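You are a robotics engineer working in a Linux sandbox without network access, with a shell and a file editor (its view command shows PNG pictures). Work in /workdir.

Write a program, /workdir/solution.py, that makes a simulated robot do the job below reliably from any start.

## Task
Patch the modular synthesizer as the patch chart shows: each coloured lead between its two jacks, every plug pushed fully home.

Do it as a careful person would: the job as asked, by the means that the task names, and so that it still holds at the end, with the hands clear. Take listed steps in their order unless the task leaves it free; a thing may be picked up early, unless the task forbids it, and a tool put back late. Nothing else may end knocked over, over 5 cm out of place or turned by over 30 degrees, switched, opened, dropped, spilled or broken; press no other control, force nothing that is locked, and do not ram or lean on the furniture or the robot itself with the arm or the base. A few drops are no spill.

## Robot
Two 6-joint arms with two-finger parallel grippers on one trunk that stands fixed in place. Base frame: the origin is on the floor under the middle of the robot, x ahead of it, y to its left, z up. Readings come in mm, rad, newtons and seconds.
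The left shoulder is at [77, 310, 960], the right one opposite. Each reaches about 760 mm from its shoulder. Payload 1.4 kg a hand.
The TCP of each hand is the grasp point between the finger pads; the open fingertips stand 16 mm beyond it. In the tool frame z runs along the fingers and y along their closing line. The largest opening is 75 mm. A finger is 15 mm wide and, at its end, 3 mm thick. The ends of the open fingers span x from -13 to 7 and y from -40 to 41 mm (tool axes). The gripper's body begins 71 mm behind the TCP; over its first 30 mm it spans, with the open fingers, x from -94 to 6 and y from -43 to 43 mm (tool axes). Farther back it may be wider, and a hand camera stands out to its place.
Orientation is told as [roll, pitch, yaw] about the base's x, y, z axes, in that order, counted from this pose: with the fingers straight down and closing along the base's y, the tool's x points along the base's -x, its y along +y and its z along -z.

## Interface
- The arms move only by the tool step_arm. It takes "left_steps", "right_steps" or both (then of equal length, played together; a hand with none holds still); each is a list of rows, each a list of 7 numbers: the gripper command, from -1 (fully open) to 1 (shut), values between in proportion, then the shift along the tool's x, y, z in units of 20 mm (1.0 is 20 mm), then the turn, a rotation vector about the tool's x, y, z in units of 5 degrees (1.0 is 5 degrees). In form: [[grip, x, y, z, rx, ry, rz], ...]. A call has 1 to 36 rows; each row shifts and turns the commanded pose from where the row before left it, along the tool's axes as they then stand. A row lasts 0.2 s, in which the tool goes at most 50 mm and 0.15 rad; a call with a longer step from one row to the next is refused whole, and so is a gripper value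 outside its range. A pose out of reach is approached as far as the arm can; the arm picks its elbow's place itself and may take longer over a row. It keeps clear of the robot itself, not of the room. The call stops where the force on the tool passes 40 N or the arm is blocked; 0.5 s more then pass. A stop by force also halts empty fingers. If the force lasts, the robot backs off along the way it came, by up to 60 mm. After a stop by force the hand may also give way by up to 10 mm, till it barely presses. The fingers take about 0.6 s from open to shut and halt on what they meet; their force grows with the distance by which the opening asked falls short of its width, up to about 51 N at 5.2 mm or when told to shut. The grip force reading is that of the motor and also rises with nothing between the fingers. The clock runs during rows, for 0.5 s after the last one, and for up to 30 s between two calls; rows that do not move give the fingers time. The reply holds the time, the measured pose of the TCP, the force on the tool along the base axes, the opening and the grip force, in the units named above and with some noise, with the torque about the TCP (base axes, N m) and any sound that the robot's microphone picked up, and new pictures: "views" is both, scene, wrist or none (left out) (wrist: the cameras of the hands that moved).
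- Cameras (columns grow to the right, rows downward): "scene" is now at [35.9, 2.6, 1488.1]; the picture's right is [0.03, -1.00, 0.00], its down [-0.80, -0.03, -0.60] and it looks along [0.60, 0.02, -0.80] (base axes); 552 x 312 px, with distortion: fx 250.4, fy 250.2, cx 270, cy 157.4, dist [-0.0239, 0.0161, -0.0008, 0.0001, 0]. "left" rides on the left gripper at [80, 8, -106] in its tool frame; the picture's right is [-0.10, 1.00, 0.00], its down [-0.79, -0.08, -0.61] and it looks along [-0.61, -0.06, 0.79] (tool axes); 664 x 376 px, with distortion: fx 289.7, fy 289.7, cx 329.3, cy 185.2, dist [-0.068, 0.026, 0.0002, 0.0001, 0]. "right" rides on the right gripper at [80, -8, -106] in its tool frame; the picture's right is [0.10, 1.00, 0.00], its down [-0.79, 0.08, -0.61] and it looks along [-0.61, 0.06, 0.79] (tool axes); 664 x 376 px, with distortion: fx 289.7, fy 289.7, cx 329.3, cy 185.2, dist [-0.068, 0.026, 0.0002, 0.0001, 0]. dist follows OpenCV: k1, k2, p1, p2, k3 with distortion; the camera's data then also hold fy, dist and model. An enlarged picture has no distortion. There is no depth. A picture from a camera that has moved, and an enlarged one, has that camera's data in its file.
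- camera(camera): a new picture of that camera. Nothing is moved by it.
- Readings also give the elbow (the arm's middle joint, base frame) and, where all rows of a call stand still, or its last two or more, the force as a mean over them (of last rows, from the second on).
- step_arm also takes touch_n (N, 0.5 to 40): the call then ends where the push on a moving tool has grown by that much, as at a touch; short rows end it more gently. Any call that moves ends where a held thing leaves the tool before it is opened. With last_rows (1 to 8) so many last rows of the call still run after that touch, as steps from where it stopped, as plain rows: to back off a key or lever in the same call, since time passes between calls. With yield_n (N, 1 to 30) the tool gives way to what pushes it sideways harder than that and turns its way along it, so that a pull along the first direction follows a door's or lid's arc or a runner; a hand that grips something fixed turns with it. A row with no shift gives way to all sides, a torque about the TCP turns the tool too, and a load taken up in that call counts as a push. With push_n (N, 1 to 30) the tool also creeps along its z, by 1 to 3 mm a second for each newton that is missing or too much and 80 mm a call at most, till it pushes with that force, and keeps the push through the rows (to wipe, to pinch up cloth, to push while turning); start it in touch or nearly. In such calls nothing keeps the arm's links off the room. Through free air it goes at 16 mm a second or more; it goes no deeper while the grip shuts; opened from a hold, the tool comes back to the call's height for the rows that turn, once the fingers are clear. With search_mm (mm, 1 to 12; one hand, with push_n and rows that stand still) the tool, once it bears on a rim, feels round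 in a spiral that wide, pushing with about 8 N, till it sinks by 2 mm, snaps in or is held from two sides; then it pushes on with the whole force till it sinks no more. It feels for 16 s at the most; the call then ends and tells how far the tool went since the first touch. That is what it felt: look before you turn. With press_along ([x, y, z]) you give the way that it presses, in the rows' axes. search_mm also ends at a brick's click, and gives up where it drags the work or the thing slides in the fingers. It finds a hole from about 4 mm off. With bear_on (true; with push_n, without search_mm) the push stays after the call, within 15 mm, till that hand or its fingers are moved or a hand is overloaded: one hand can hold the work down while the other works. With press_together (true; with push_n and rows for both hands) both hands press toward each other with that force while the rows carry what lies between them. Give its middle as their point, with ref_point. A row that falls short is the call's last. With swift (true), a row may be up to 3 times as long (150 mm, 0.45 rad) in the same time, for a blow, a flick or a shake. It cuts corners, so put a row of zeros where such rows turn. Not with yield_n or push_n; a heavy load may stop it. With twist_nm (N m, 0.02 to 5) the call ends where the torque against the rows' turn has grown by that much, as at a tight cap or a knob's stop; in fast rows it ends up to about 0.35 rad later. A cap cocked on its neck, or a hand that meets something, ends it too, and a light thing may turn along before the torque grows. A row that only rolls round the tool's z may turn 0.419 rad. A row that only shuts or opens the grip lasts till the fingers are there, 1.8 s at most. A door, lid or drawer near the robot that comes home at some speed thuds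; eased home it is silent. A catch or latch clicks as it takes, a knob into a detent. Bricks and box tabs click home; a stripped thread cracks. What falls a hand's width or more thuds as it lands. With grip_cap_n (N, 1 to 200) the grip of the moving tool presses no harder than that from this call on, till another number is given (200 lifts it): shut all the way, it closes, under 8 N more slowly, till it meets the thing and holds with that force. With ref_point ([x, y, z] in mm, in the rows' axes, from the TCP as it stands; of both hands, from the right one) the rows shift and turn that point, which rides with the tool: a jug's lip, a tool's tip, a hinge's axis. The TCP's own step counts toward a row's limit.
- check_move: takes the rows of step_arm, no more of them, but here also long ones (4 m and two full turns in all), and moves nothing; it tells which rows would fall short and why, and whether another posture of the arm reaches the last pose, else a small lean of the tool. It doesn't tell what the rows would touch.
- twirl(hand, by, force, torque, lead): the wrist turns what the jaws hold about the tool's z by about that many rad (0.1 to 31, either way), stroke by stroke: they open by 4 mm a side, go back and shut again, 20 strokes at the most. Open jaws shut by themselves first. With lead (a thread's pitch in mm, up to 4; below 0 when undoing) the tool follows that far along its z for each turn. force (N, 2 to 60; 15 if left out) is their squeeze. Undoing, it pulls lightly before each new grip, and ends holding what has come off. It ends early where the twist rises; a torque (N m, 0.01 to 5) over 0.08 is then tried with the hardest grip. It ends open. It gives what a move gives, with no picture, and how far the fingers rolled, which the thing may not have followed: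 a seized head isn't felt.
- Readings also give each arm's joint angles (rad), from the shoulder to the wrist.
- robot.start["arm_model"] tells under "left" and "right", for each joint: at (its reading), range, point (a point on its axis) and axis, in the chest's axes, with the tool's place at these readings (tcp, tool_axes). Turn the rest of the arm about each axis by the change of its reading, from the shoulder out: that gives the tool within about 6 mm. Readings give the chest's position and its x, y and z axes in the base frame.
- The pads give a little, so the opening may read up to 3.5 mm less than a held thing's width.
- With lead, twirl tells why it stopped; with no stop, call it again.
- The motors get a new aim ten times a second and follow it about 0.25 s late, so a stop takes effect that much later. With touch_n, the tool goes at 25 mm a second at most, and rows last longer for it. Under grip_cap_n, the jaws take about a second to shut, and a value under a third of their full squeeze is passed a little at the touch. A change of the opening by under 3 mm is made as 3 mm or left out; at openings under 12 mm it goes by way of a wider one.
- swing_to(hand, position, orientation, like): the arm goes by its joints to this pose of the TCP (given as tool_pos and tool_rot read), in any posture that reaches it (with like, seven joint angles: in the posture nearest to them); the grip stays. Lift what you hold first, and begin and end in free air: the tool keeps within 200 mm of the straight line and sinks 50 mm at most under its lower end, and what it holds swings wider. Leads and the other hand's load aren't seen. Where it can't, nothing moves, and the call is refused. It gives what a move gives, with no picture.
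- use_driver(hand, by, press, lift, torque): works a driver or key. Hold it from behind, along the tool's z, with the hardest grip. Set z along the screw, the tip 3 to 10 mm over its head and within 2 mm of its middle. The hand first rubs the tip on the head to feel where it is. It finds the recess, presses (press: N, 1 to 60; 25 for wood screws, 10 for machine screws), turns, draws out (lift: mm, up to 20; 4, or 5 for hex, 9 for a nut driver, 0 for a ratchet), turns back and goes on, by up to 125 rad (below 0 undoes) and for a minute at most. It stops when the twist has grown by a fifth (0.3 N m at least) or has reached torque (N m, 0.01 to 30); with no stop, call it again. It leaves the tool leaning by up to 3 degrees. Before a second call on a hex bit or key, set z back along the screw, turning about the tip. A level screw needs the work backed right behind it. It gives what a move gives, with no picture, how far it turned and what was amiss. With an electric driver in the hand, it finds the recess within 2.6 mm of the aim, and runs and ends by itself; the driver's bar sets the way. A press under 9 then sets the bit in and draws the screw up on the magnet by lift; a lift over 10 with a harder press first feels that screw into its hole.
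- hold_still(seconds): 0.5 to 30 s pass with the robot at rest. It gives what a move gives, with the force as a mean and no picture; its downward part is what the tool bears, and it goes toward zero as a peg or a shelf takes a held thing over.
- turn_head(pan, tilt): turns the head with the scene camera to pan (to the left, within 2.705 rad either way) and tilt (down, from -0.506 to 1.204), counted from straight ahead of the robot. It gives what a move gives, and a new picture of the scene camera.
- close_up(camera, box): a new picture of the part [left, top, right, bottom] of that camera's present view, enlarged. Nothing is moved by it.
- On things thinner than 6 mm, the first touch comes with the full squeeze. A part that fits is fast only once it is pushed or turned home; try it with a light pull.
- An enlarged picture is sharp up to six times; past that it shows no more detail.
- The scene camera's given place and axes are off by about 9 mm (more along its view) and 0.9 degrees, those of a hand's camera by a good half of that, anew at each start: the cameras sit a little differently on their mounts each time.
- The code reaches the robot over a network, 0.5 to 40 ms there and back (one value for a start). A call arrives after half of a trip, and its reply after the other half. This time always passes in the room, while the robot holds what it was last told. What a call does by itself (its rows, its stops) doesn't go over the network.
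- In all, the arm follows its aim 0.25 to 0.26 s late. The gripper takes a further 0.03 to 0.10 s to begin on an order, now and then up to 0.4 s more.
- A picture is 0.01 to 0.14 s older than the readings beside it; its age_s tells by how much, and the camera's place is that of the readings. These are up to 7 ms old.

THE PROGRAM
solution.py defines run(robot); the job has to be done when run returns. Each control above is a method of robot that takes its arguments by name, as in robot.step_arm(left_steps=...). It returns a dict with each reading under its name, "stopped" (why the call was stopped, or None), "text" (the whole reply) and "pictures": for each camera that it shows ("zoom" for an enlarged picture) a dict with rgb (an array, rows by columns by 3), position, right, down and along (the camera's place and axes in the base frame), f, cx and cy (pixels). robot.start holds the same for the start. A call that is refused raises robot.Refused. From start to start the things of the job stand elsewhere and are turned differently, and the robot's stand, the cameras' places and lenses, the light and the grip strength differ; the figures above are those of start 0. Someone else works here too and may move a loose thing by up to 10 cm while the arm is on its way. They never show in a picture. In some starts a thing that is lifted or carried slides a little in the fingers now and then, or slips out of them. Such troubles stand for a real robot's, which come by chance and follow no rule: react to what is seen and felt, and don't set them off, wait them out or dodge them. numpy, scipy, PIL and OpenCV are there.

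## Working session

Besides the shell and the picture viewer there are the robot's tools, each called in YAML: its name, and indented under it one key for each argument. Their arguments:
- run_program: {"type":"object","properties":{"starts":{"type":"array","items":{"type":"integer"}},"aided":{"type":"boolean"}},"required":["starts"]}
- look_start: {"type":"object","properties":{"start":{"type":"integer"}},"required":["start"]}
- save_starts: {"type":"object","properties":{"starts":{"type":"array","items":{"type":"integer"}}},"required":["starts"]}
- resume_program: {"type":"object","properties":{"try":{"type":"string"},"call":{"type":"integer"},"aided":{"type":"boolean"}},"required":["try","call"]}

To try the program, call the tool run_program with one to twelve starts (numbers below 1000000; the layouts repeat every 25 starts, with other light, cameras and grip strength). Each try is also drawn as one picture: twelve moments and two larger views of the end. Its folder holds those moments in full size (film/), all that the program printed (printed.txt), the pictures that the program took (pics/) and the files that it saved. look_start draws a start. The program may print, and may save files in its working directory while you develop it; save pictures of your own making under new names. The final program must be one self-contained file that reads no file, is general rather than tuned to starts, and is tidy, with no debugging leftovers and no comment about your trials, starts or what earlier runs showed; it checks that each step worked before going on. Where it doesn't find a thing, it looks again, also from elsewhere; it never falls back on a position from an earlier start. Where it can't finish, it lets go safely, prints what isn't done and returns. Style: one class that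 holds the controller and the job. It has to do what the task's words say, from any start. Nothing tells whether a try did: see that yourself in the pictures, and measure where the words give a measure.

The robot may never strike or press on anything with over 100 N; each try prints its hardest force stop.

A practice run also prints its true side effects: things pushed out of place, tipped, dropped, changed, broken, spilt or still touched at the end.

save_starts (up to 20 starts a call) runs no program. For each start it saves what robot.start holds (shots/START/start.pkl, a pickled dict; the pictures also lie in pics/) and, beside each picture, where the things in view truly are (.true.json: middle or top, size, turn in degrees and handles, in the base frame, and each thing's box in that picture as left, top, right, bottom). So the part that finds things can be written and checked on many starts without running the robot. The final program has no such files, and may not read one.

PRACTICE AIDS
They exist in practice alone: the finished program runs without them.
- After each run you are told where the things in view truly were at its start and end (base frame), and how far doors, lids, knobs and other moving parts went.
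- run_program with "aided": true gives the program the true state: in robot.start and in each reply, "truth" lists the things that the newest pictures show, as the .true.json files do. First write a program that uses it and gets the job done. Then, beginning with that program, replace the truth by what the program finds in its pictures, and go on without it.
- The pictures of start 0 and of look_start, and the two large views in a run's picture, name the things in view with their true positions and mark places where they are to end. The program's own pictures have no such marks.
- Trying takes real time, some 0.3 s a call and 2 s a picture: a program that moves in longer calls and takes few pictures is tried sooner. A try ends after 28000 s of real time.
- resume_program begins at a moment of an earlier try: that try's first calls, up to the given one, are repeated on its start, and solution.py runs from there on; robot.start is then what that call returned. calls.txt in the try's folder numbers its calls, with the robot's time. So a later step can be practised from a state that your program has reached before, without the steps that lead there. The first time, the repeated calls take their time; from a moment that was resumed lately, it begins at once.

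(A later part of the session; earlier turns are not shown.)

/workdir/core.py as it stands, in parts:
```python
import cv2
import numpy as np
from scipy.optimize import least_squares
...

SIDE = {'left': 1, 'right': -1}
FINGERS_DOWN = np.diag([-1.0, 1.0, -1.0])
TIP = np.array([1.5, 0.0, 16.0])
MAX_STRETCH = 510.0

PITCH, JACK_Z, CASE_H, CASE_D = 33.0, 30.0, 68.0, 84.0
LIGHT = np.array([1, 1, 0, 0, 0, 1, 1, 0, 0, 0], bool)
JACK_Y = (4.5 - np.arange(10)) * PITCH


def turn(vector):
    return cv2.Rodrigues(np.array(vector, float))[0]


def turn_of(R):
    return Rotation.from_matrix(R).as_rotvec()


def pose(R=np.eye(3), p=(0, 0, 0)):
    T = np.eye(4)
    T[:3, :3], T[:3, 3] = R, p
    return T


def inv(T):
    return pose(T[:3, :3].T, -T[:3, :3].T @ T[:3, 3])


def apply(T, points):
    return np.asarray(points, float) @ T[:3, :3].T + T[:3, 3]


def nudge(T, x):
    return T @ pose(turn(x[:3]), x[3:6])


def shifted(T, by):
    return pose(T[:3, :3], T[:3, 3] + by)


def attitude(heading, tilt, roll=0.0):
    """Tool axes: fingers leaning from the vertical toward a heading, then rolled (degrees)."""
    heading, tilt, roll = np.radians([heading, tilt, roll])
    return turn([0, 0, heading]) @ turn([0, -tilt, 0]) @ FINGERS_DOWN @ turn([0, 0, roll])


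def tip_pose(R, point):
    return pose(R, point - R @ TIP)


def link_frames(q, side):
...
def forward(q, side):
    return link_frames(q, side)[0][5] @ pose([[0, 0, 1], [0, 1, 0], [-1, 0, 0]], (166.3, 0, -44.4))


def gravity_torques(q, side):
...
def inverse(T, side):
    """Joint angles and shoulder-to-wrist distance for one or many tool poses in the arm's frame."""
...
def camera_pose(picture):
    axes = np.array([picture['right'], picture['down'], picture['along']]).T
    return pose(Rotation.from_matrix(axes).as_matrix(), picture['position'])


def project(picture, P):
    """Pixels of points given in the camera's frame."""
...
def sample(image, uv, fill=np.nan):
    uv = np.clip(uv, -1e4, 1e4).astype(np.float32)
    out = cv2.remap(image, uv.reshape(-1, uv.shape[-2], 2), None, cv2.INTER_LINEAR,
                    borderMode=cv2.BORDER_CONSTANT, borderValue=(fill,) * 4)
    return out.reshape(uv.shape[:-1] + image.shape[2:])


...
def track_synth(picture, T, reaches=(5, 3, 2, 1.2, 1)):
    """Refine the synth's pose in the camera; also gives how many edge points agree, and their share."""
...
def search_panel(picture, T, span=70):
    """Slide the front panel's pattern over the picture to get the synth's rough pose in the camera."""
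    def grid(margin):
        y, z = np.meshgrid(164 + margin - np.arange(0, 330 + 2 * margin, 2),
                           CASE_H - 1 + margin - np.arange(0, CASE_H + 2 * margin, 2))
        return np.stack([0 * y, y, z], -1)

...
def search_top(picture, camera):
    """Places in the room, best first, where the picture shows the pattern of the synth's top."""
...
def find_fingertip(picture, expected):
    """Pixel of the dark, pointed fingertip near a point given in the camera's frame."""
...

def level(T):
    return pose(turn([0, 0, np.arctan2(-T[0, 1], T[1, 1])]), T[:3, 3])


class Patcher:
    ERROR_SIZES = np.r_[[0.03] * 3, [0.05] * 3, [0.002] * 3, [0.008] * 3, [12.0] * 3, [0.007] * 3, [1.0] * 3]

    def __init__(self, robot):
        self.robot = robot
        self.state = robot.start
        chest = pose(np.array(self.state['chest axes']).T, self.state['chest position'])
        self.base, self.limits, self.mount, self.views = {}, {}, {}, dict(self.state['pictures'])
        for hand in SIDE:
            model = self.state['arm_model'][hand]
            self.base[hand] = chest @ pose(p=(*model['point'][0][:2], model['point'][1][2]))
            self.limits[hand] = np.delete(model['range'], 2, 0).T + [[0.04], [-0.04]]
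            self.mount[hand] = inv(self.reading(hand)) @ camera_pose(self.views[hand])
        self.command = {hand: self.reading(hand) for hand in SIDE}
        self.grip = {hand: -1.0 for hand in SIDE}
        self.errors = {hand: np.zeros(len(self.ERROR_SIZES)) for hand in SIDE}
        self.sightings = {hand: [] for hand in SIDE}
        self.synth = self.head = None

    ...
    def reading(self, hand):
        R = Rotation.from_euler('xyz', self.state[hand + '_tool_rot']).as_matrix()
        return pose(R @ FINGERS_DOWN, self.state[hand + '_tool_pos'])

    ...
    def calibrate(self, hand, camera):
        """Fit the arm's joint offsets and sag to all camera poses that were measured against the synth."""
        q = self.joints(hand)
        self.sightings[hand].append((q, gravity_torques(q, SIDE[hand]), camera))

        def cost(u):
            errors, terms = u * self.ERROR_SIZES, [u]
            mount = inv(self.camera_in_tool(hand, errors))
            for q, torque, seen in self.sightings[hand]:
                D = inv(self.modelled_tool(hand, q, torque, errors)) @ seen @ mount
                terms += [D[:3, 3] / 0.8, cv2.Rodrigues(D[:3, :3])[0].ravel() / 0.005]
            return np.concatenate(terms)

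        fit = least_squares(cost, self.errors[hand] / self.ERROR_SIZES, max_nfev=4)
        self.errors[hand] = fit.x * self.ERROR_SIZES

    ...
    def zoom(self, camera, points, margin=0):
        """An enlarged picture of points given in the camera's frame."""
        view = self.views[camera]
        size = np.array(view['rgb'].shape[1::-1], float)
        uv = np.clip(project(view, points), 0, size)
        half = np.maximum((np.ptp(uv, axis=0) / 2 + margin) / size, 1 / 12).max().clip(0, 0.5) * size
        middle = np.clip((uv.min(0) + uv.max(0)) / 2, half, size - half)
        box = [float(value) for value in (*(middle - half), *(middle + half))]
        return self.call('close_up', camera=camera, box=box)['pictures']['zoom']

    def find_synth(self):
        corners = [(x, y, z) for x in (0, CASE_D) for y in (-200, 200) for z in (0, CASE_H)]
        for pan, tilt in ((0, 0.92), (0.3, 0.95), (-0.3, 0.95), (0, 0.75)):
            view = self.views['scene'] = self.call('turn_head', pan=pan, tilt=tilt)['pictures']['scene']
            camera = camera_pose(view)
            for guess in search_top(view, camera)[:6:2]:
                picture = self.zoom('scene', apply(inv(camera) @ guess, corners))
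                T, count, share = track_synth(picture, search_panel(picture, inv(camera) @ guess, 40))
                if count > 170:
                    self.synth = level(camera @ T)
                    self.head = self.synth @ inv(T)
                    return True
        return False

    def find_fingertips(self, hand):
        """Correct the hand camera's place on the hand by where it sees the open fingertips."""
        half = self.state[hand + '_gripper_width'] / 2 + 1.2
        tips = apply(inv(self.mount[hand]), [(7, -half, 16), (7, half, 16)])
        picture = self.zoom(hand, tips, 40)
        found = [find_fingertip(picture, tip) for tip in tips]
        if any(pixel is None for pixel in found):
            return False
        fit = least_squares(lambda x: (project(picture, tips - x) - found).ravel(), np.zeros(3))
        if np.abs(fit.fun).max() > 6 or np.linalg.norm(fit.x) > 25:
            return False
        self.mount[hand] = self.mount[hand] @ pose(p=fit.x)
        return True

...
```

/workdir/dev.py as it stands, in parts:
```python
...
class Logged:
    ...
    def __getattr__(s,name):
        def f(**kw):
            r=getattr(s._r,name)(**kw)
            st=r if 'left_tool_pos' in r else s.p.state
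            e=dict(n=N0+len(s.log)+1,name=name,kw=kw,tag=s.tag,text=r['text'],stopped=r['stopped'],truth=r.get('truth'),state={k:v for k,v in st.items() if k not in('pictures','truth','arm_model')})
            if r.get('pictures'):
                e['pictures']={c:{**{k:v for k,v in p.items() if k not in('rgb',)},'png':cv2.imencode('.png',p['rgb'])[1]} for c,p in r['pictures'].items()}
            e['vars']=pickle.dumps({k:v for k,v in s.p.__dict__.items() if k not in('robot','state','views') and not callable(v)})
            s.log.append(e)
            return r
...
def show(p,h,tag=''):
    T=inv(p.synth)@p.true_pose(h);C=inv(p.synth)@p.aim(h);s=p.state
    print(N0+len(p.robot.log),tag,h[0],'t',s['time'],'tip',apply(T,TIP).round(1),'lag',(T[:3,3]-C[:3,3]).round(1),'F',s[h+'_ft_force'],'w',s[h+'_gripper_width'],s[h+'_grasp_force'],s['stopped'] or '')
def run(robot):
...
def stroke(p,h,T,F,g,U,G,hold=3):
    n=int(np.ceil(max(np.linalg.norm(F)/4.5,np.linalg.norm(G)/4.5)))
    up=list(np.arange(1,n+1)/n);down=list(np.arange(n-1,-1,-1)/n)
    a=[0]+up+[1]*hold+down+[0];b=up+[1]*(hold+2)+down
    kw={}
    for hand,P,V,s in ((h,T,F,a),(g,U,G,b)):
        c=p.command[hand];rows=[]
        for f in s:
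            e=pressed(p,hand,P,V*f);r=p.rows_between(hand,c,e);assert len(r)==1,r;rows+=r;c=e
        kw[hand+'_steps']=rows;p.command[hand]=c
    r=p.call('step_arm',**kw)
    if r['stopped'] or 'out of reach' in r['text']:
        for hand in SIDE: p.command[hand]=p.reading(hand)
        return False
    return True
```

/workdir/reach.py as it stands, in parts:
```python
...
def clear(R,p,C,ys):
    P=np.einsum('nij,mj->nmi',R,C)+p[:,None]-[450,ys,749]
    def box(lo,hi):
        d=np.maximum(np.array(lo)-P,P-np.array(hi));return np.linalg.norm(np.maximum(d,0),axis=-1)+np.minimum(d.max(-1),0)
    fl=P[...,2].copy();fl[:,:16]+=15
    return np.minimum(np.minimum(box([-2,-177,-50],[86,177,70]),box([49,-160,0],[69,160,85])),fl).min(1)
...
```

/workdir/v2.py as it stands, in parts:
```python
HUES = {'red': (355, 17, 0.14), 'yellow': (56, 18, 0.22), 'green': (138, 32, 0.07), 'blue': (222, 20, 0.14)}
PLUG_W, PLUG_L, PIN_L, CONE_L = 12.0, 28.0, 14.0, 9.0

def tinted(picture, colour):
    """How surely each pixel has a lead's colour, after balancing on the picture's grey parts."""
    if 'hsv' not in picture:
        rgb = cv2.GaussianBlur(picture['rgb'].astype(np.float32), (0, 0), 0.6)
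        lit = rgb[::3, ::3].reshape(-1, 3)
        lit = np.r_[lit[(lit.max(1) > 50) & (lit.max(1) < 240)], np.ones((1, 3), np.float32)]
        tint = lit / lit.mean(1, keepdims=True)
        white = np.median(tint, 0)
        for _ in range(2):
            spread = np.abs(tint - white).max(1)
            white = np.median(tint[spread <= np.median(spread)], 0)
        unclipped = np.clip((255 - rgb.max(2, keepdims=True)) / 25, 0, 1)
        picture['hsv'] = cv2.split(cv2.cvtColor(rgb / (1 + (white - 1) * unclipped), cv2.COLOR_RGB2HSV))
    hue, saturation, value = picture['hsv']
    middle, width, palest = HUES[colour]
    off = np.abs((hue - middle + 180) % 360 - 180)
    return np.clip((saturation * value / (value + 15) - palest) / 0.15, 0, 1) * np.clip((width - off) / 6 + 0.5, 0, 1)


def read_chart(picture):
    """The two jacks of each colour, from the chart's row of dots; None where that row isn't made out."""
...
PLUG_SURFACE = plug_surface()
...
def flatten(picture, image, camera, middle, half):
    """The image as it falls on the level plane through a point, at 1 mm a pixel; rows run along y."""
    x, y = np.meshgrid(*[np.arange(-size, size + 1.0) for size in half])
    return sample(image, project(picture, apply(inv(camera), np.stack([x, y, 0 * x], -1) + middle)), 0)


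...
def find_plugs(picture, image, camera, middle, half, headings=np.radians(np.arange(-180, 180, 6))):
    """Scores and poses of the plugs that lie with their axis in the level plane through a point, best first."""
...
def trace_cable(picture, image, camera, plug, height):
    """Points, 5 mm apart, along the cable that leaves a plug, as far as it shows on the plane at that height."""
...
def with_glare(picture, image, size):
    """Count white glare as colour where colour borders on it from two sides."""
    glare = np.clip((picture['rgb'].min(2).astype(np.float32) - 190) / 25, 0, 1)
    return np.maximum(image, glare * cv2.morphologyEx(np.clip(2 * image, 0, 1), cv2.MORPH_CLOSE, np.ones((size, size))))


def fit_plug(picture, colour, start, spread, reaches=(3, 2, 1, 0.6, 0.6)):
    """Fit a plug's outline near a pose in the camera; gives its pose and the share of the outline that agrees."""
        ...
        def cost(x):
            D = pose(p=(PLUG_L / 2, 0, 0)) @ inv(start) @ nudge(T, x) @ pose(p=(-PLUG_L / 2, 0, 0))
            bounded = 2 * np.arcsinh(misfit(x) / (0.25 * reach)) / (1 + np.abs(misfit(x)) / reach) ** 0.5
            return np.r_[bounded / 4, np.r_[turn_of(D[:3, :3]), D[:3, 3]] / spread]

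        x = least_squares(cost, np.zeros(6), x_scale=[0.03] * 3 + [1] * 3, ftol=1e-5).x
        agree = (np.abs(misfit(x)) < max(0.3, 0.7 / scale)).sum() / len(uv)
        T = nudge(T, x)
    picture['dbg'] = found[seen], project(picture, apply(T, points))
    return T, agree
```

```bash
cd /workdir && mkdir -p old && cp core.py old/core_v1.py && cp dev.py old/dev_v1.py && mv e[0-9]*.py t[0-9].py ba.py base.py vis.py old/ && python3 - <<'E'
s=open('core.py').read();v=open('v2.py').read()
head=s[:s.index('class Patcher')]
head=head.replace("import cv2\n","import itertools\n\nimport cv2\n")
head=head.replace("JACK_Y = (4.5 - np.arange(10)) * PITCH\n","""JACK_Y = (4.5 - np.arange(10)) * PITCH
BOARD_Z, TABLE_Z = -4.0, -13.0
"""+v[:v.index('\n\n\ndef tinted')]+"\n")
head=head.replace("SIDE = {'left': 1, 'right': -1}\n","SIDE = {'left': 1, 'right': -1}\nOTHER = {'left': 'right', 'right': 'left'}\nUP = np.array([0.0, 0.0, 1.0])\n")
head=head.replace("MAX_STRETCH = 510.0\n","HEEL = np.array([7.0, 0.0, 16.0])\nMAX_STRETCH = 510.0\nJOINT_STIFFNESS = np.array([80.0, 80, 80, 10, 10, 10])\n")
head=head.replace('''def tip_pose(R, point):
    return pose(R, point - R @ TIP)
''','''def heading_of(T):
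    return np.degrees(np.arctan2(T[1, 0], T[0, 0]))


def level(T):
    return pose(turn([0, 0, np.arctan2(-T[0, 1], T[1, 1])]), T[:3, 3])


def hand_points(width):
    """Points on the gripper's outside, in its own axes; the first eight are on the fingertips' ends and sides."""
    points = [(x, side * (width / 2 + out), 16 - back)
              for back, front, out in ((0, -4, 0), (0, -4, 3), (20, -18, 10), (30, -25, 13), (45, -37, 18), (70, -72, 26))
              for x in (front, 7) for side in (1, -1)]
    points += itertools.product((-94, -60, -27, 6), (-43, 0, 43), (-62, -90))
    points += [(-44 + 33 * np.cos(a), 33 * np.sin(a), z) for a in np.arange(8) * np.pi / 4 for z in (-120, -200)]
    points += [(88 + x, y, -117 + z) for x, z in ((19, 0), (-19, 0), (0, 19), (0, -19), (-50, 0)) for y in (-22, 22)]
    return np.array(points, float)


def box_distance(points, low, high):
    beyond = np.maximum(np.subtract(low, points), points - high)
    return np.linalg.norm(np.maximum(beyond, 0), axis=-1) + np.minimum(beyond.max(-1), 0)
''')
head=head.replace('''def level(T):
    return pose(turn([0, 0, np.arctan2(-T[0, 1], T[1, 1])]), T[:3, 3])


''','',2)
head=head.replace('def hand_points','''def level(T):
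    return pose(turn([0, 0, np.arctan2(-T[0, 1], T[1, 1])]), T[:3, 3])


def hand_points''')
vis=v[v.index('def tinted'):].replace("    picture['dbg'] = found[seen], project(picture, apply(T, points))\n","")
open('part1.py','w').write(head+vis)
E
cat > part2.py <<'E'


class Patcher:
    ERROR_SIZES = np.r_[[0.03] * 3, [0.05] * 3, [0.002] * 3, [0.008] * 3, [12.0] * 3, [0.007] * 3, [1.0] * 3]
    HOLD = inv(pose(attitude(0, 30), (-17, 0, -2)) @ pose(p=-TIP))
    AIM_OFFSETS = [(0, 0), (0, 1.7), (0, -1.7), (1.6, 0.5), (-1.6, 0.5), (0, 3.3), (0, -3.3)]

    def __init__(self, robot):
        self.robot = robot
        self.state = robot.start
        chest = pose(np.array(self.state['chest axes']).T, self.state['chest position'])
        self.base, self.limits, self.mount, self.views = {}, {}, {}, dict(self.state['pictures'])
        for hand in SIDE:
            model = self.state['arm_model'][hand]
            self.base[hand] = chest @ pose(p=(*model['point'][0][:2], model['point'][1][2]))
            self.limits[hand] = np.delete(model['range'], 2, 0).T + [[0.04], [-0.04]]
            self.mount[hand] = inv(self.reading(hand)) @ camera_pose(self.views[hand])
        self.command = {hand: self.reading(hand) for hand in SIDE}
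        self.grip = {hand: -1.0 for hand in SIDE}
        self.errors = {hand: np.zeros(len(self.ERROR_SIZES)) for hand in SIDE}
        self.sightings = {hand: [] for hand in SIDE}
        self.synth = self.board = self.head = self.chart = None
        self.loose, self.gaps, self.snapped = {}, {}, set()
        self.seating_force = 20.0
        self.tries = dict.fromkeys(HUES, 0)

    # ---- arm model

    def reading(self, hand):
        R = Rotation.from_euler('xyz', self.state[hand + '_tool_rot']).as_matrix()
        return pose(R @ FINGERS_DOWN, self.state[hand + '_tool_pos'])

    def joints(self, hand, T=None):
        return inverse(inv(self.base[hand]) @ (self.reading(hand) if T is None else T), SIDE[hand])[0]

    def modelled_tool(self, hand, q, torque, errors):
        return shifted(self.base[hand] @ forward(q + errors[:6] + errors[6:12] * torque, SIDE[hand]), errors[12:15])

    def true_pose(self, hand, T=None):
        q = self.joints(hand, T)
        return self.modelled_tool(hand, q, gravity_torques(q, SIDE[hand]), self.errors[hand])

    def camera_in_tool(self, hand, errors=None):
        return nudge(self.mount[hand], (self.errors[hand] if errors is None else errors)[15:])

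    def camera(self, hand):
        return self.true_pose(hand) @ self.camera_in_tool(hand)

    def calibrate(self, hand, camera):
        """Fit the arm's joint offsets and sag to all camera poses that were measured against the synth."""
        q = self.joints(hand)
        self.sightings[hand].append((q, gravity_torques(q, SIDE[hand]), camera))

        def cost(u):
            errors, terms = u * self.ERROR_SIZES, [u]
            mount = inv(self.camera_in_tool(hand, errors))
            for q, torque, seen in self.sightings[hand]:
                D = inv(self.modelled_tool(hand, q, torque, errors)) @ seen @ mount
                terms += [D[:3, 3] / 0.8, cv2.Rodrigues(D[:3, :3])[0].ravel() / 0.005]
            return np.concatenate(terms)

        fit = least_squares(cost, self.errors[hand] / self.ERROR_SIZES, max_nfev=4)
        self.errors[hand] = fit.x * self.ERROR_SIZES

    def solve(self, hand, T):
        """Joint readings that put the tool truly at the poses T, and the room left to the arm's limits."""
        errors = self.errors[hand]
        q, stretch = inverse(inv(shifted(self.base[hand], errors[12:15])) @ T, SIDE[hand])
        q = q - errors[:6]
        if q.ndim == 1:
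            q = q - errors[6:12] * gravity_torques(q, SIDE[hand])
        low, high = self.limits[hand]
        return q, np.minimum((MAX_STRETCH - stretch) / 100, np.minimum(q - low, high - q).min(-1))

    def reaches(self, hand, T):
        return self.solve(hand, T)[1] > 0

    def command_for(self, hand, T):
        q = np.clip(self.solve(hand, T)[0], *self.limits[hand])
        q[2] = max(q[2], 0.36)
        return self.base[hand] @ forward(q, SIDE[hand])

    def aim(self, hand):
        return self.true_pose(hand, self.command[hand])

    # ---- motion

    def call(self, name, **arguments):
        reply = getattr(self.robot, name)(**arguments)
        if 'left_tool_pos' in reply:
            self.state = reply
        return reply

    def play(self, commands, rest=0, **options):
        """Send each hand through its commanded poses, one a row; tells whether all rows ran."""
        rows = {hand: [] for hand in commands}
        for hand, poses in commands.items():
            for A, B in zip([self.command[hand]] + poses, poses):
                swing, shift = turn_of(A[:3, :3].T @ B[:3, :3]), B[:3, 3] - A[:3, 3]
                count = 1 + int(max(np.linalg.norm(shift) / 49, np.linalg.norm(swing) / 0.148))
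                rows[hand] += [np.r_[self.grip[hand], (A[:3, :3] @ turn(swing * i / count)).T @ shift / count / 20,
                                     swing / count / np.radians(5)].tolist() for i in range(count)]
        length = max(map(len, rows.values())) + rest
        for hand in rows:
            rows[hand] += [[self.grip[hand]] + [0.0] * 6] * (length - len(rows[hand]))
        for first in range(0, length, 36):
            reply = self.call('step_arm', **{hand + '_steps': rows[hand][first:first + 36] for hand in rows}, **options)
            if reply['stopped'] or 'out of reach' in reply['text']:
                self.command = {hand: self.reading(hand) for hand in SIDE}
                return False
        self.command.update({hand: poses[-1] for hand, poses in commands.items()})
        return True

    def line(self, hand, targets, step):
        """Commanded poses along straight lines through true poses."""
        here, commands = self.aim(hand), []
        for target in targets:
            swing, shift = turn_of(here[:3, :3].T @ target[:3, :3]), target[:3, 3] - here[:3, 3]
            count = 1 + int(max(np.linalg.norm(shift) / step, np.linalg.norm(swing) / 0.135))
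            commands += [self.command_for(hand, shifted(nudge(here, np.r_[swing * part, 0, 0, 0]), shift * part))
                         for part in np.arange(1, count + 1) / count]
            here = target
        return commands

    def move(self, paths, step=40.0, rest=0):
        return self.play({hand: self.line(hand, targets, step) for hand, targets in paths.items()}, rest)

    def miss(self, hand, T):
        return T[:3, 3] - self.true_pose(hand)[:3, 3]

    def ease(self, targets, gain=1.0):
        """A short, slow move that makes up for how far each soft arm now trails its command."""
        return self.move({hand: [shifted(T, gain * self.miss(hand, self.aim(hand)))] for hand, T in targets.items()}, 14)

    def loaded(self, hand, force):
        """The command under which the soft arm, held where it is, presses with a force at its fingertips."""
        q = self.joints(hand)
        frames, axes = link_frames(q, SIDE[hand])
        tip, force = apply(forward(q, SIDE[hand]), TIP), self.base[hand][:3, :3].T @ force
        torque = [axis @ np.cross(tip - frame[:3, 3], force) / 1000 for frame, axis in zip(frames, axes)]
        q = np.clip(self.joints(hand, self.command[hand]) + torque / JOINT_STIFFNESS, *self.limits[hand])
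        q[2] = max(q[2], 0.36)
        return self.base[hand] @ forward(q, SIDE[hand])

    def set_jaws(self, hand, width):
        self.grip[hand] = float(np.clip(1 - width / 37.5, -1, 1))

    def jaws(self, hand, width, **options):
        self.set_jaws(hand, width)
        self.play({hand: [self.command[hand]]}, **options)
        return self.width(hand)

    def width(self, hand):
        return self.state[hand + '_gripper_width']

    def park(self):
        """Lift the hands straight up, then take them out of the head camera's view."""
        for _ in range(3):
            paths = {}
            for hand, side in SIDE.items():
                here, parked = self.aim(hand), pose(attitude(0, 10), (280, 430 * side, 960))
                if np.linalg.norm(here[:3, 3] - parked[:3, 3]) > 20:
                    rise = 0 if self.synth is None else max(0, 130 - apply(inv(self.synth) @ here, TIP)[2])
                    paths[hand] = [shifted(here, rise * UP), parked]
            if not paths or self.move(paths):
                break
        for hand in SIDE:
            if np.linalg.norm(self.miss(hand, self.aim(hand))) > 25:
                self.command[hand] = self.reading(hand)

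    # ---- the bench

    def at(self, heading, tilt, point, synth=None):
        """The tool pose with the fingertips at a point of the synth's frame."""
        return (self.synth if synth is None else synth) @ pose(attitude(heading, tilt), point) @ pose(p=-TIP)

    def on_ground(self, points, height=0.0):
        """Points seen by the head, slid along their sight lines to a height over the board or the table."""
        eye, points = self.head[:3, 3], np.asarray(points)

        def slid(z):
            return eye + (points - eye) * ((eye[2] - z - height) / (eye[2] - points[..., 2]))[..., None]

        return slid(self.ground(slid(self.board[2, 3] + BOARD_Z)))

    def ground(self, points):
        x, y, _ = np.moveaxis(apply(inv(self.board), points), -1, 0)
        return self.board[2, 3] + np.where((np.abs(y) < 210) & (x > -135) & (x < 305), BOARD_Z, TABLE_Z)

    def clearance(self, poses, width, plugs):
        """The gripper's least distance from the synth and the ground, and that of its fingers from plugs."""
        points = np.einsum('nij,mj->nmi', poses[:, :3, :3], hand_points(width)) + poses[:, None, :3, 3]
        local = apply(inv(self.synth), points)
        body = [box_distance(local, (-2, -177, -50), (CASE_D + 2, 177, CASE_H + 2)),
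                box_distance(local, (48, -160, 0), (70, 160, 84)), (points[..., 2] - self.ground(points))[:, 24:]]
        fingers = [box_distance(local[:, :20], (-45, JACK_Y[jack] - 7, 22), (0, JACK_Y[jack] + 7, 38))
                   for jack in self.gaps]
        fingers += [box_distance(apply(inv(plug), points[:, :12]), (-PLUG_L - 6, -6, -30), (PIN_L, 6, 6))
                    for plug in plugs]
        return np.hstack(body).min(1), np.hstack(fingers + [np.full((len(poses), 1), 99)]).min(1)

    # ---- seeing

    def zoom(self, camera, points, margin=0):
        """An enlarged picture of points given in the camera's frame."""
        view = self.views[camera]
        size = np.array(view['rgb'].shape[1::-1], float)
        uv = np.clip(project(view, points), 0, size)
        half = np.maximum((np.ptp(uv, axis=0) / 2 + margin) / size, 1 / 12).max().clip(0, 0.5) * size
        middle = np.clip((uv.min(0) + uv.max(0)) / 2, half, size - half)
        box = [float(value) for value in (*(middle - half), *(middle + half))]
        return self.call('close_up', camera=camera, box=box)['pictures']['zoom']

    def look_at(self, frame, *ranges):
        return self.zoom('scene', apply(inv(self.head) @ frame, list(itertools.product(*ranges))))

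    def find_synth(self):
        corners = list(itertools.product((0, CASE_D), (-200, 200), (0, CASE_H)))
        for pan, tilt in ((0, 0.92), (0.3, 0.95), (-0.3, 0.95), (0, 0.75)):
            view = self.call('turn_head', pan=pan, tilt=tilt)['pictures']['scene']
            camera = camera_pose(view)
            for guess in search_top(view, camera)[:6:2]:
                picture = self.zoom('scene', apply(inv(camera) @ guess, corners))
                T, count, _ = track_synth(picture, search_panel(picture, inv(camera) @ guess, 40))
                if count > 170:
                    self.synth = self.board = level(camera @ T)
                    self.head = self.synth @ inv(T)
                    return True
        return False

    def follow_synth(self):
        """Bring the synth's place up to date; gives the head's picture of it, or None."""
        for attempt in range(3):
            if attempt:
                view = self.call('camera', camera='scene')['pictures']['scene']
                guess = search_top(view, self.head)[2 * attempt - 2]
                lift = (self.head[2, 3] - self.synth[2, 3] - CASE_H) / (self.head[2, 3] - guess[2, 3] - CASE_H)
                self.synth = shifted(guess, (guess[:3, 3] + CASE_H * UP - self.head[:3, 3]) * (lift - 1))
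            picture = self.look_at(self.synth, (-50, CASE_D), (-185, 185), (0, CASE_H))
            guess = inv(self.head) @ self.synth
            T, count, _ = track_synth(picture, search_panel(picture, guess, 40) if attempt else guess)
            if count > 170:
                self.synth = level(self.head @ T)
                self.synth[2, 3] = self.board[2, 3]
                return picture, T
        return None

    def find_chart(self):
        for left, right in ((240, -240), (420, -60), (60, -420), (450, -450)):
            self.chart = read_chart(self.look_at(self.synth, (330, 450), (left, right), (0, 330)))
            if self.chart:
                return True
        return False

    def find_fingertips(self, hand):
        """Correct the hand camera's place on the hand by where it sees the open fingertips."""
        half = self.width(hand) / 2 + 1.2
        tips = apply(inv(self.mount[hand]), [(7, -half, 16), (7, half, 16)])
        picture = self.zoom(hand, tips, 40)
        found = [find_fingertip(picture, tip) for tip in tips]
        if any(pixel is None for pixel in found):
            return False
        fit = least_squares(lambda x: (project(picture, tips - x) - found).ravel(), np.zeros(3))
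        if np.abs(fit.fun).max() > 6 or np.linalg.norm(fit.x) > 25:
            return False
        self.mount[hand] = self.mount[hand] @ pose(p=fit.x)
        return True

    def sight_synth(self, hand, guess=None):
        """The synth's pose as a hand's camera has it, or None."""
        picture = self.call('camera', camera=hand)['pictures'][hand]
        start = inv(self.camera(hand)) @ (self.synth if guess is None else guess)
        for search in (False, True):
            T, count, share = track_synth(picture, search_panel(picture, start) if search else start)
            if count >= 80 and share >= 0.5:
                return self.camera(hand) @ T
        return None

    def sight_plug(self, hand, colour, guess):
        """The pose of a lying plug as a hand's camera has it, or None if none lies near the guess."""
        camera, middle = self.camera(hand), apply(guess, [-PLUG_L / 2, 0, 0])
        picture = self.zoom(hand, apply(inv(camera), middle + list(itertools.product((-36, 36), (-36, 36), (0,)))))
        image = with_glare(picture, tinted(picture, colour), int(16 * picture['f'] / apply(inv(camera), middle)[2]))
        headings = np.radians(heading_of(guess) + np.arange(-24, 25, 6))
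        found = [plug for score, plug in find_plugs(picture, image, camera, middle, (22, 22), headings) if score > 0.45]
        if not found:
            return None
        plug = min(found, key=lambda plug: np.linalg.norm(plug[:3, 3] - guess[:3, 3]))
        T, agree = fit_plug(picture, colour, inv(camera) @ plug, (0.15, 0.08, 0.1, 5, 4, 5))
        return camera @ T if agree > 0.35 else None

    def sight_held(self, hand, colour, held):
        """The pose in the tool of the plug between the fingers, or None."""
        mount = self.camera_in_tool(hand)
        picture = self.zoom(hand, apply(inv(mount) @ held, PLUG_SURFACE), 18)
        fits = []
        for slide in ((0, 0, 0), (0, 0, -4), (0, 0, 4), (0, 0, -8)):
            T, agree = fit_plug(picture, colour, inv(mount) @ held @ pose(p=slide), (0.03, 0.08, 0.02, 4, 1, 2))
            fits.append((agree, mount @ T))
            if agree > 0.5:
                break
        agree, held = max(fits, key=lambda fit: fit[0])
        return held if agree > 0.3 else None

    def survey(self):
        """See from the head which jacks hold their plugs, how deep, and where the other plugs lie."""
        self.park()
        seen = self.follow_synth()
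        if seen is None:
            return False
        picture, T = seen
        self.gaps = {}
        for colour, jacks in self.chart.items():
            image = tinted(picture, colour)
            for jack in jacks:
                middle = np.array([-PLUG_L / 2 - 5, JACK_Y[jack], JACK_Z])
                for score, plug in find_plugs(picture, image, inv(T), middle, (9, 3), [0.0])[:1]:
                    plug[1, 3] = JACK_Y[jack]
                    if score > 0.45:
                        fitted = fit_plug(picture, colour, T @ plug, (0.5, 0.02, 0.02, 3, 0.5, 0.1), (2, 1))[0]
                        self.gaps[jack] = -(inv(T) @ fitted)[0, 3]
        self.overview = self.look_at(self.board, (-170, 330), (-400, 400), (0,))
        self.loose = {colour: self.find_loose(colour) for colour in self.chart}
        return True

    def find_loose(self, colour):
        missing, image = len(self.open_jacks(colour)), tinted(self.overview, colour)
        middle, half = apply(self.board, [80, 0, 0]), np.array([280, 430])
        rows, columns = np.nonzero(flatten(self.overview, image, self.head, middle, half) > 0.7)
        if not missing or len(rows) < 60:
            return []
        low, high = np.array([columns.min(), rows.min()]), np.array([columns.max(), rows.max()])
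        plugs = []
        for score, plug in find_plugs(self.overview, image, self.head, middle + [*((low + high) // 2 - half), 0],
                                      (high - low) // 2 + 3):
            centre = self.on_ground(apply(plug, [-PLUG_L / 2, 0, 0]), PLUG_W / 2)
            plug = pose(plug[:3, :3], centre + plug[:3, 0] * PLUG_L / 2)
            in_synth = box_distance(apply(inv(self.synth) @ plug, [0, 0, 0]), (-7, -172, -50), (20, 172, 50)) < 0
            if score > 0.45 and not in_synth:
                plugs.append(plug)
        return plugs[:missing]

    def clutter(self, colour, poses, width):
        """How much of other leads lies where the fingers would close."""
        image = np.max([tinted(self.overview, other) for other in HUES if other != colour], 0)
        line = [(HEEL[0], y, HEEL[2]) for y in np.linspace(-width / 2 - 4, width / 2 + 4, 15)]
        points = np.einsum('nij,mj->nmi', poses[:, :3, :3], line) + poses[:, None, :3, 3]
        return sample(image, project(self.overview, apply(inv(self.head), points)), 0).max(1)

    # ---- planning

    def open_jacks(self, colour):
        return [jack for jack in self.chart[colour] if jack not in self.gaps]

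    def is_home(self, jack):
        return jack in self.gaps and self.gaps[jack] < (2.0 if jack in self.snapped else -9)

    def plugs_besides(self, plug):
        return [other for plugs in self.loose.values() for other in plugs if other is not plug]

    def plan_grasps(self, colour):
        """Ways to take a lying plug and put it straight into a jack: cost, hand, plug, jack."""
        plans = []
        for plug, hand in itertools.product(self.loose[colour], SIDE):
            x, y, _ = apply(inv(self.synth), plug[:3, 3])
            jack = min(self.open_jacks(colour), key=lambda jack: abs(JACK_Y[jack] - y))
            grasp = plug @ inv(self.HOLD)
            slack = min(self.solve(hand, T)[1] for T in (grasp, shifted(grasp, 50 * UP),
                                                         self.at(0, 30, (-20, JACK_Y[jack], JACK_Z))))
            body, fingers = self.clearance(grasp[None], 24, self.plugs_besides(plug))
            if slack > 0.02 and body[0] > 6 and fingers[0] > 0 and (x < 0 or abs(y) > 177):
                cost = 0.1 / slack + 4 / (fingers[0] + 2) + self.clutter(colour, grasp[None], 24)[0]
                plans.append((cost + abs(JACK_Y[jack] - y) / 200, hand, plug, jack))
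        return plans

    def plan_pinches(self, colour):
        """Ways to pinch a lead's cable so as to lay it elsewhere: cost, hand, tool pose, opening, plug, turned."""
        ends = [(plug, range(3, 24, 2)) for plug in self.loose[colour]]
        if not ends:
            ends = [(self.synth @ pose(p=(-self.gaps[jack], JACK_Y[jack], JACK_Z)), range(18, 44, 2))
                    for jack in self.chart[colour] if jack in self.gaps]
        headings, tilts = (grid.ravel() for grid in np.meshgrid(np.arange(-114, 115, 6), np.arange(15, 49, 3)))
        attitudes = np.array([attitude(*pair) for pair in zip(headings, tilts)])
        plans = []
        for plug, places in ends:
            lying = any(plug is other for other in self.loose[colour])
            cable = trace_cable(self.overview, tinted(self.overview, colour), self.head, plug, self.board[2, 3])
            for i, hand in itertools.product([i for i in places if i + 2 < len(cable)], SIDE):
                point, way = self.on_ground(cable[i], 3) - 3 * UP, (cable[i - 2] - cable[i + 2]) * (1 if lying else -1)
                x, y, _ = apply(inv(self.synth), point)
                turned = (np.degrees(np.arctan2(way[1], way[0])) - headings + 180) % 360 - 180
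                skew = np.minimum(np.abs(turned), 180 - np.abs(turned))
                poses = np.tile(np.eye(4), (len(headings), 1, 1))
                poses[:, :3, :3], poses[:, :3, 3] = attitudes, point - attitudes @ (HEEL - [2, 0, 0])
                slack = self.solve(hand, poses)[1]
                for width, least, most in ((32, 0, 30), (42, 30, 45), (54, 45, 58)):
                    able = np.flatnonzero((slack > 0) & (skew >= least) & (skew < most))
                    if not len(able) or apply(inv(self.board), point)[0] < -128:
                        continue
                    body, fingers = self.clearance(poses[able], width, self.plugs_besides(None))
                    cost = (abs(i - 5) / 8 + skew[able] / 30 + np.abs(tilts[able] - 25) / 15 + 0.1 / (slack[able] + 0.03)
                            + np.maximum(25 - body, 0) / 6 + 4 * (np.abs(turned[able]) > 90)
                            + 5 * self.clutter(colour, poses[able], width) + 99 * ((body < 8) | (fingers < 3)))
                    cost += 2 * (np.mean(JACK_Y[self.chart[colour]]) * SIDE[hand] < 0)
                    cost += 6 * any((other[1, 3] - point[1]) * SIDE[hand] > 0 and other[0, 3] > self.synth[0, 3] + CASE_D
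                                    for name in HUES if name != colour for other in self.loose[name])
                    best = able[cost.argmin()]
                    if cost.min() < 99:
                        plans.append((cost.min(), hand, poses[best], width, plug if lying else None, abs(turned[best]) > 90))
        return plans

    def plan_seating(self, jack, gap, synth=None):
        """For each hand that can push a plug home while the other holds the synth down: both tool poses."""
        plans = {}
        for hand, side in SIDE.items():
            y = np.clip(JACK_Y[jack] - 60 * side, -165, 165)
            push = self.at(0, 55, (-gap - 13, JACK_Y[jack], JACK_Z - 1), synth)
            hold = self.at(85 * side, 38, (24, y, CASE_H + 2), synth)
            if abs(y - JACK_Y[jack]) > 45 and self.reaches(hand, push) and self.reaches(OTHER[hand], hold):
                plans[hand] = push, hold
        return plans

    # ---- steps of the job

    def measure_arms(self):
        """Learn where the hands truly are by looking at the synth from several postures."""
        middle = self.synth[:3, 3] * [1, 0.5, 1]
        for height in (150, 190, 230):
            hands = [hand for hand in SIDE if self.grip[hand] < 0]
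            if hands:
                self.move({hand: [pose(attitude(0, 0), middle + (-150, 110 * SIDE[hand], height))] for hand in hands}, rest=1)
            for hand in hands:
                if self.find_fingertips(hand):
                    self.set_jaws(hand, 0)
        for heading, tilt, x, y, spread, z in ((0, 25, -80, 0, 110, 150), (0, 30, -50, 100, 110, 70),
                                               (0, 45, -60, -100, 110, 80), (35, 28, 40, 0, 130, 150),
                                               (0, 30, -70, 0, 110, 110), (15, 20, -100, 0, 140, 90)):
            if min(map(len, self.sightings.values())) >= 4:
                break
            self.move({hand: [pose(attitude(-side * heading, tilt), middle + (x, y + side * spread, z))]
                       for hand, side in SIDE.items()}, 30, rest=1)
            for hand in SIDE:
                seen = self.sight_synth(hand)
                if seen is not None:
                    self.calibrate(hand, self.synth @ inv(seen) @ self.camera(hand))
        return min(map(len, self.sightings.values())) >= 2

    def hover(self, hand, T, width):
        self.set_jaws(hand, width)
        return self.move({hand: [shifted(T, 140 * UP), shifted(T, 40 * UP)]}, rest=1)

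    def lay_lead(self, colour, hand, pinch, width, plug, turned):
        """Pinch the cable, and lay the lead where its plugs can be taken."""
        side = SIDE[hand]
        if not self.hover(hand, pinch, width):
            return
        if plug is not None:
            seen = self.sight_plug(hand, colour, plug)
            if seen is None:
                return
            pinch = shifted(pinch, apply(seen, [-PLUG_L, 0, 0]) - apply(plug, [-PLUG_L, 0, 0]))
        self.ease({hand: shifted(pinch, 14 * UP)})
        self.ease({hand: shifted(pinch, -5 * UP)})
        if 0.7 < self.jaws(hand, 0, grip_cap_n=25) < 8:
            x, y, _ = apply(inv(self.synth) @ pinch, TIP)
            heading = -side * 95 if turned else 0
            tilt = min(35, np.degrees(np.arccos(-pinch[2, 2])))
            seated = [jack for jack in self.chart[colour] if jack in self.gaps]
            if seated:
                end = (-100, JACK_Y[seated[0]] + 120 * side)
                lift, path = 50, [(x, y, 60), (*end, 60)]
            else:
                end = (-65, 255 * side)
                lift, path = 120, [(min(x, 160), 250 * side, 280)] * (x > 0) + [
                    (20, 245 * side, 280), (5, 250 * side, 150), (-35, 255 * side, 70)]
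            poses = [self.at(heading, tilt, point) for point in path]
            last = self.at(heading, tilt, (*end, 0))
            last = shifted(last, (self.ground(apply(last, TIP)) + 3 - apply(last, HEEL)[2]) * UP)
            if self.move({hand: [shifted(pinch, lift * UP)] + poses[:-2]}, 28):
                self.move({hand: poses[-2:] + [last]}, 18)
        self.jaws(hand, 22)

    def take_plug(self, colour, hand, plug):
        if not self.hover(hand, plug @ inv(self.HOLD), 24):
            return False
        plug = self.sight_plug(hand, colour, plug)
        if plug is None:
            return False
        grasp = level(plug) @ inv(self.HOLD)
        self.ease({hand: shifted(grasp, 16 * UP)})
        if np.linalg.norm(self.miss(hand, grasp)[:2]) > 3:
            self.ease({hand: shifted(grasp, 12 * UP)})
        self.ease({hand: grasp})
        if self.miss(hand, grasp)[2] < -5:
            return False
        return 9 < self.jaws(hand, 0, grip_cap_n=200) < 13.5

    def guide_pin(self, hand, colour, jack, held, offset):
        """Bring the held plug's pin up to the jack's mouth by sight; gives the synth and the plug as last seen."""
        synth = self.synth
        for gaps in ((11, 7), (3.5, 1, -2.5)):
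            synth, held = self.sight_synth(hand, synth), self.sight_held(hand, colour, held)
            if synth is None or held is None:
                return None, None
            for gap in gaps:
                target = level(synth) @ pose(p=(-PIN_L - gap, JACK_Y[jack] + offset[0], JACK_Z + offset[1]))
                target[:3, 3] = apply(synth, (-PIN_L - gap, JACK_Y[jack] + offset[0], JACK_Z + offset[1]))
                for _ in range(3 if 0 < gap < 5 else 1):
                    self.ease({hand: target @ inv(held)})
                    pin = apply(inv(target) @ self.true_pose(hand) @ held, [PIN_L, 0, 0])
                    if np.hypot(pin[1], pin[2]) < 0.5 + 0.25 * gap:
                        break
        return synth, held

    def start_plug(self, colour, hand, jack):
        """Carry the held plug to its jack and press it in lightly; gives the gap left, or None."""
        x, y, _ = apply(inv(self.synth) @ self.true_pose(hand), TIP)
        front = (-PIN_L - 17 - 16, JACK_Y[jack])
        corner = [self.at(0, 30, (front[0], np.clip(y, -205, 205), 55))] if x > -40 and abs(y) > 177 else []
        here = self.aim(hand)
        path = [shifted(here, (self.synth[2, 3] + 55 - apply(here, TIP)[2]) * UP), *corner,
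                self.at(0, 30, (*front, 58)), self.at(0, 30, (*front, JACK_Z - 2))]
        if not self.move({hand: path}, 24, rest=1):
            return None
        held = self.HOLD
        for offset in self.AIM_OFFSETS:
            synth, held = self.guide_pin(hand, colour, jack, held, offset)
            if synth is None:
                return None
            way = level(synth)[:3, 0]
            back = self.command_for(hand, shifted(self.aim(hand), -8 * way))
            presses = [self.loaded(hand, force * way) for force in (2, 4, 6.5, 9, 9, 9, 4)]
            self.play({hand: presses + [back]}, rest=1)
            depth = apply(inv(synth) @ self.true_pose(hand) @ held, [PIN_L, 0, 0])[0]
            if depth > 0.5:
                self.move({hand: [self.true_pose(hand)]})
                return max(PIN_L - depth, 0)
            self.move({hand: [shifted(self.aim(hand), -8 * way)]}, rest=1)
        return None

    def put_down(self, hand):
        """Let go of a plug that isn't in a jack, close over the ground."""
        here = self.aim(hand)
        x = apply(inv(self.synth) @ here, TIP)[0]
        if self.width(hand) > 2 and apply(here, TIP)[2] > self.synth[2, 3] + 12:
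            here = shifted(here, min(0, -55 - x) * self.synth[:3, 0])
            self.move({hand: [here, shifted(here, (self.ground(here[:3, 3]) + 7 - apply(here, TIP)[2]) * UP)]}, 15)
        self.jaws(hand, 24)

    def plug_in(self, colour, hand, plug, jack):
        gap = self.start_plug(colour, hand, jack) if self.take_plug(colour, hand, plug) else None
        if gap is None:
            return self.put_down(hand)
        self.jaws(hand, 24)
        if hand in self.plan_seating(jack, gap):
            self.move({hand: [shifted(self.aim(hand), 45 * UP)]})
            self.seat(hand, jack, gap)

    def seat(self, hand, jack, gap):
        """Push a started plug home in ever firmer strokes while the other hand holds the synth down."""
        other = OTHER[hand]
        push, hold = self.plan_seating(jack, gap)[hand]
        self.set_jaws(hand, 24)
        self.set_jaws(other, 0)
        high = self.aim(hand)[2, 3] > push[2, 3] + 110
        if not self.move({hand: [shifted(push, 110 * UP)] * high + [shifted(push, 40 * UP)],
                          other: [shifted(hold, 70 * UP), shifted(hold, 25 * UP)]}, rest=1):
            return
        synth = self.sight_synth(hand)
        plans = {} if synth is None else self.plan_seating(jack, gap, synth)
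        if hand not in plans or np.linalg.norm(synth[:3, 3] - self.synth[:3, 3]) > 15:
            return
        push = plans[hand][0]
        self.ease({hand: shifted(push, 14 * UP), other: shifted(hold, 8 * UP)})
        self.ease({hand: push, other: shifted(hold, -3 * UP)})
        if 9 < self.jaws(hand, 0, grip_cap_n=200) < 13.5:
            way, start = self.synth[:3, 0], self.true_pose(hand)
            for force in np.arange(self.seating_force, 38, 4):
                rising = np.linspace(0, 1, 2 + int(force / 5))[1:].tolist()
                falling = rising[-2::-1] + [0]
                weight = -min(0.8 * force, 24) * (UP + 0.5 * way)
                done = self.play({hand: [self.loaded(hand, part * force * way) for part in [0] + rising + [1] * 3 + falling],
                                  other: [self.loaded(other, part * weight) for part in rising + [1] * 5 + falling]})
                if 'snap' in self.state['text']:
                    self.snapped.add(jack)
                    self.seating_force = force
                if jack in self.snapped or not done or -self.miss(hand, start) @ way > gap + 5:
                    break
        self.jaws(hand, 24)

    def next_step(self):
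        """Do the most pressing thing that is left; tells whether there was any."""
        colours = [colour for colour in self.chart if self.tries[colour] < 14]
        for colour in colours:
            for jack in self.chart[colour]:
                if jack in self.gaps and not self.is_home(jack):
                    self.snapped.discard(jack)
                    for hand in sorted(self.plan_seating(jack, self.gaps[jack]), key=lambda hand: -SIDE[hand] * JACK_Y[jack]):
                        self.tries[colour] += 1
                        self.seat(hand, jack, max(self.gaps[jack], 0))
                        return True
        colours = [colour for colour in colours if self.open_jacks(colour)]
        begun = [colour for colour in colours if len(self.open_jacks(colour)) == 1 or any(
            apply(inv(self.synth), plug[:3, 3])[0] < CASE_D for plug in self.loose[colour])]
        for group in (begun, colours):
            for planner, step in ((self.plan_grasps, self.plug_in), (self.plan_pinches, self.lay_lead)):
                plans = [(plan[0], colour, *plan[1:]) for colour in group for plan in planner(colour)]
                if plans:
                    _, colour, *plan = min(plans, key=lambda plan: plan[0])
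                    self.tries[colour] += 1
                    step(colour, *plan)
                    return True
        return False

    def prepare(self):
        self.park()
        if not self.find_synth():
            return 'the synthesizer was not found'
        if not self.find_chart():
            return 'the patch chart could not be read'
        if not self.measure_arms():
            return 'the hand cameras did not find the synthesizer'
        return None

    def patch(self):
        while self.survey() and self.next_step():
            pass

    def run(self):
        trouble = self.prepare()
        if trouble:
            return print('Not done:', trouble)
        self.patch()
        for colour, jacks in self.chart.items():
            for jack in jacks:
                if not self.is_home(jack):
                    print(f'Not done: the {colour} plug is not home in jack {jack + 1} from the left')
E
cat part1.py part2.py > core.py; python3 -c "exec(open('core.py').read())"; grep -n "def level" core.py; wc core.py
```

```text
65:def level(T):
 1111  7362 57454 core.py
```

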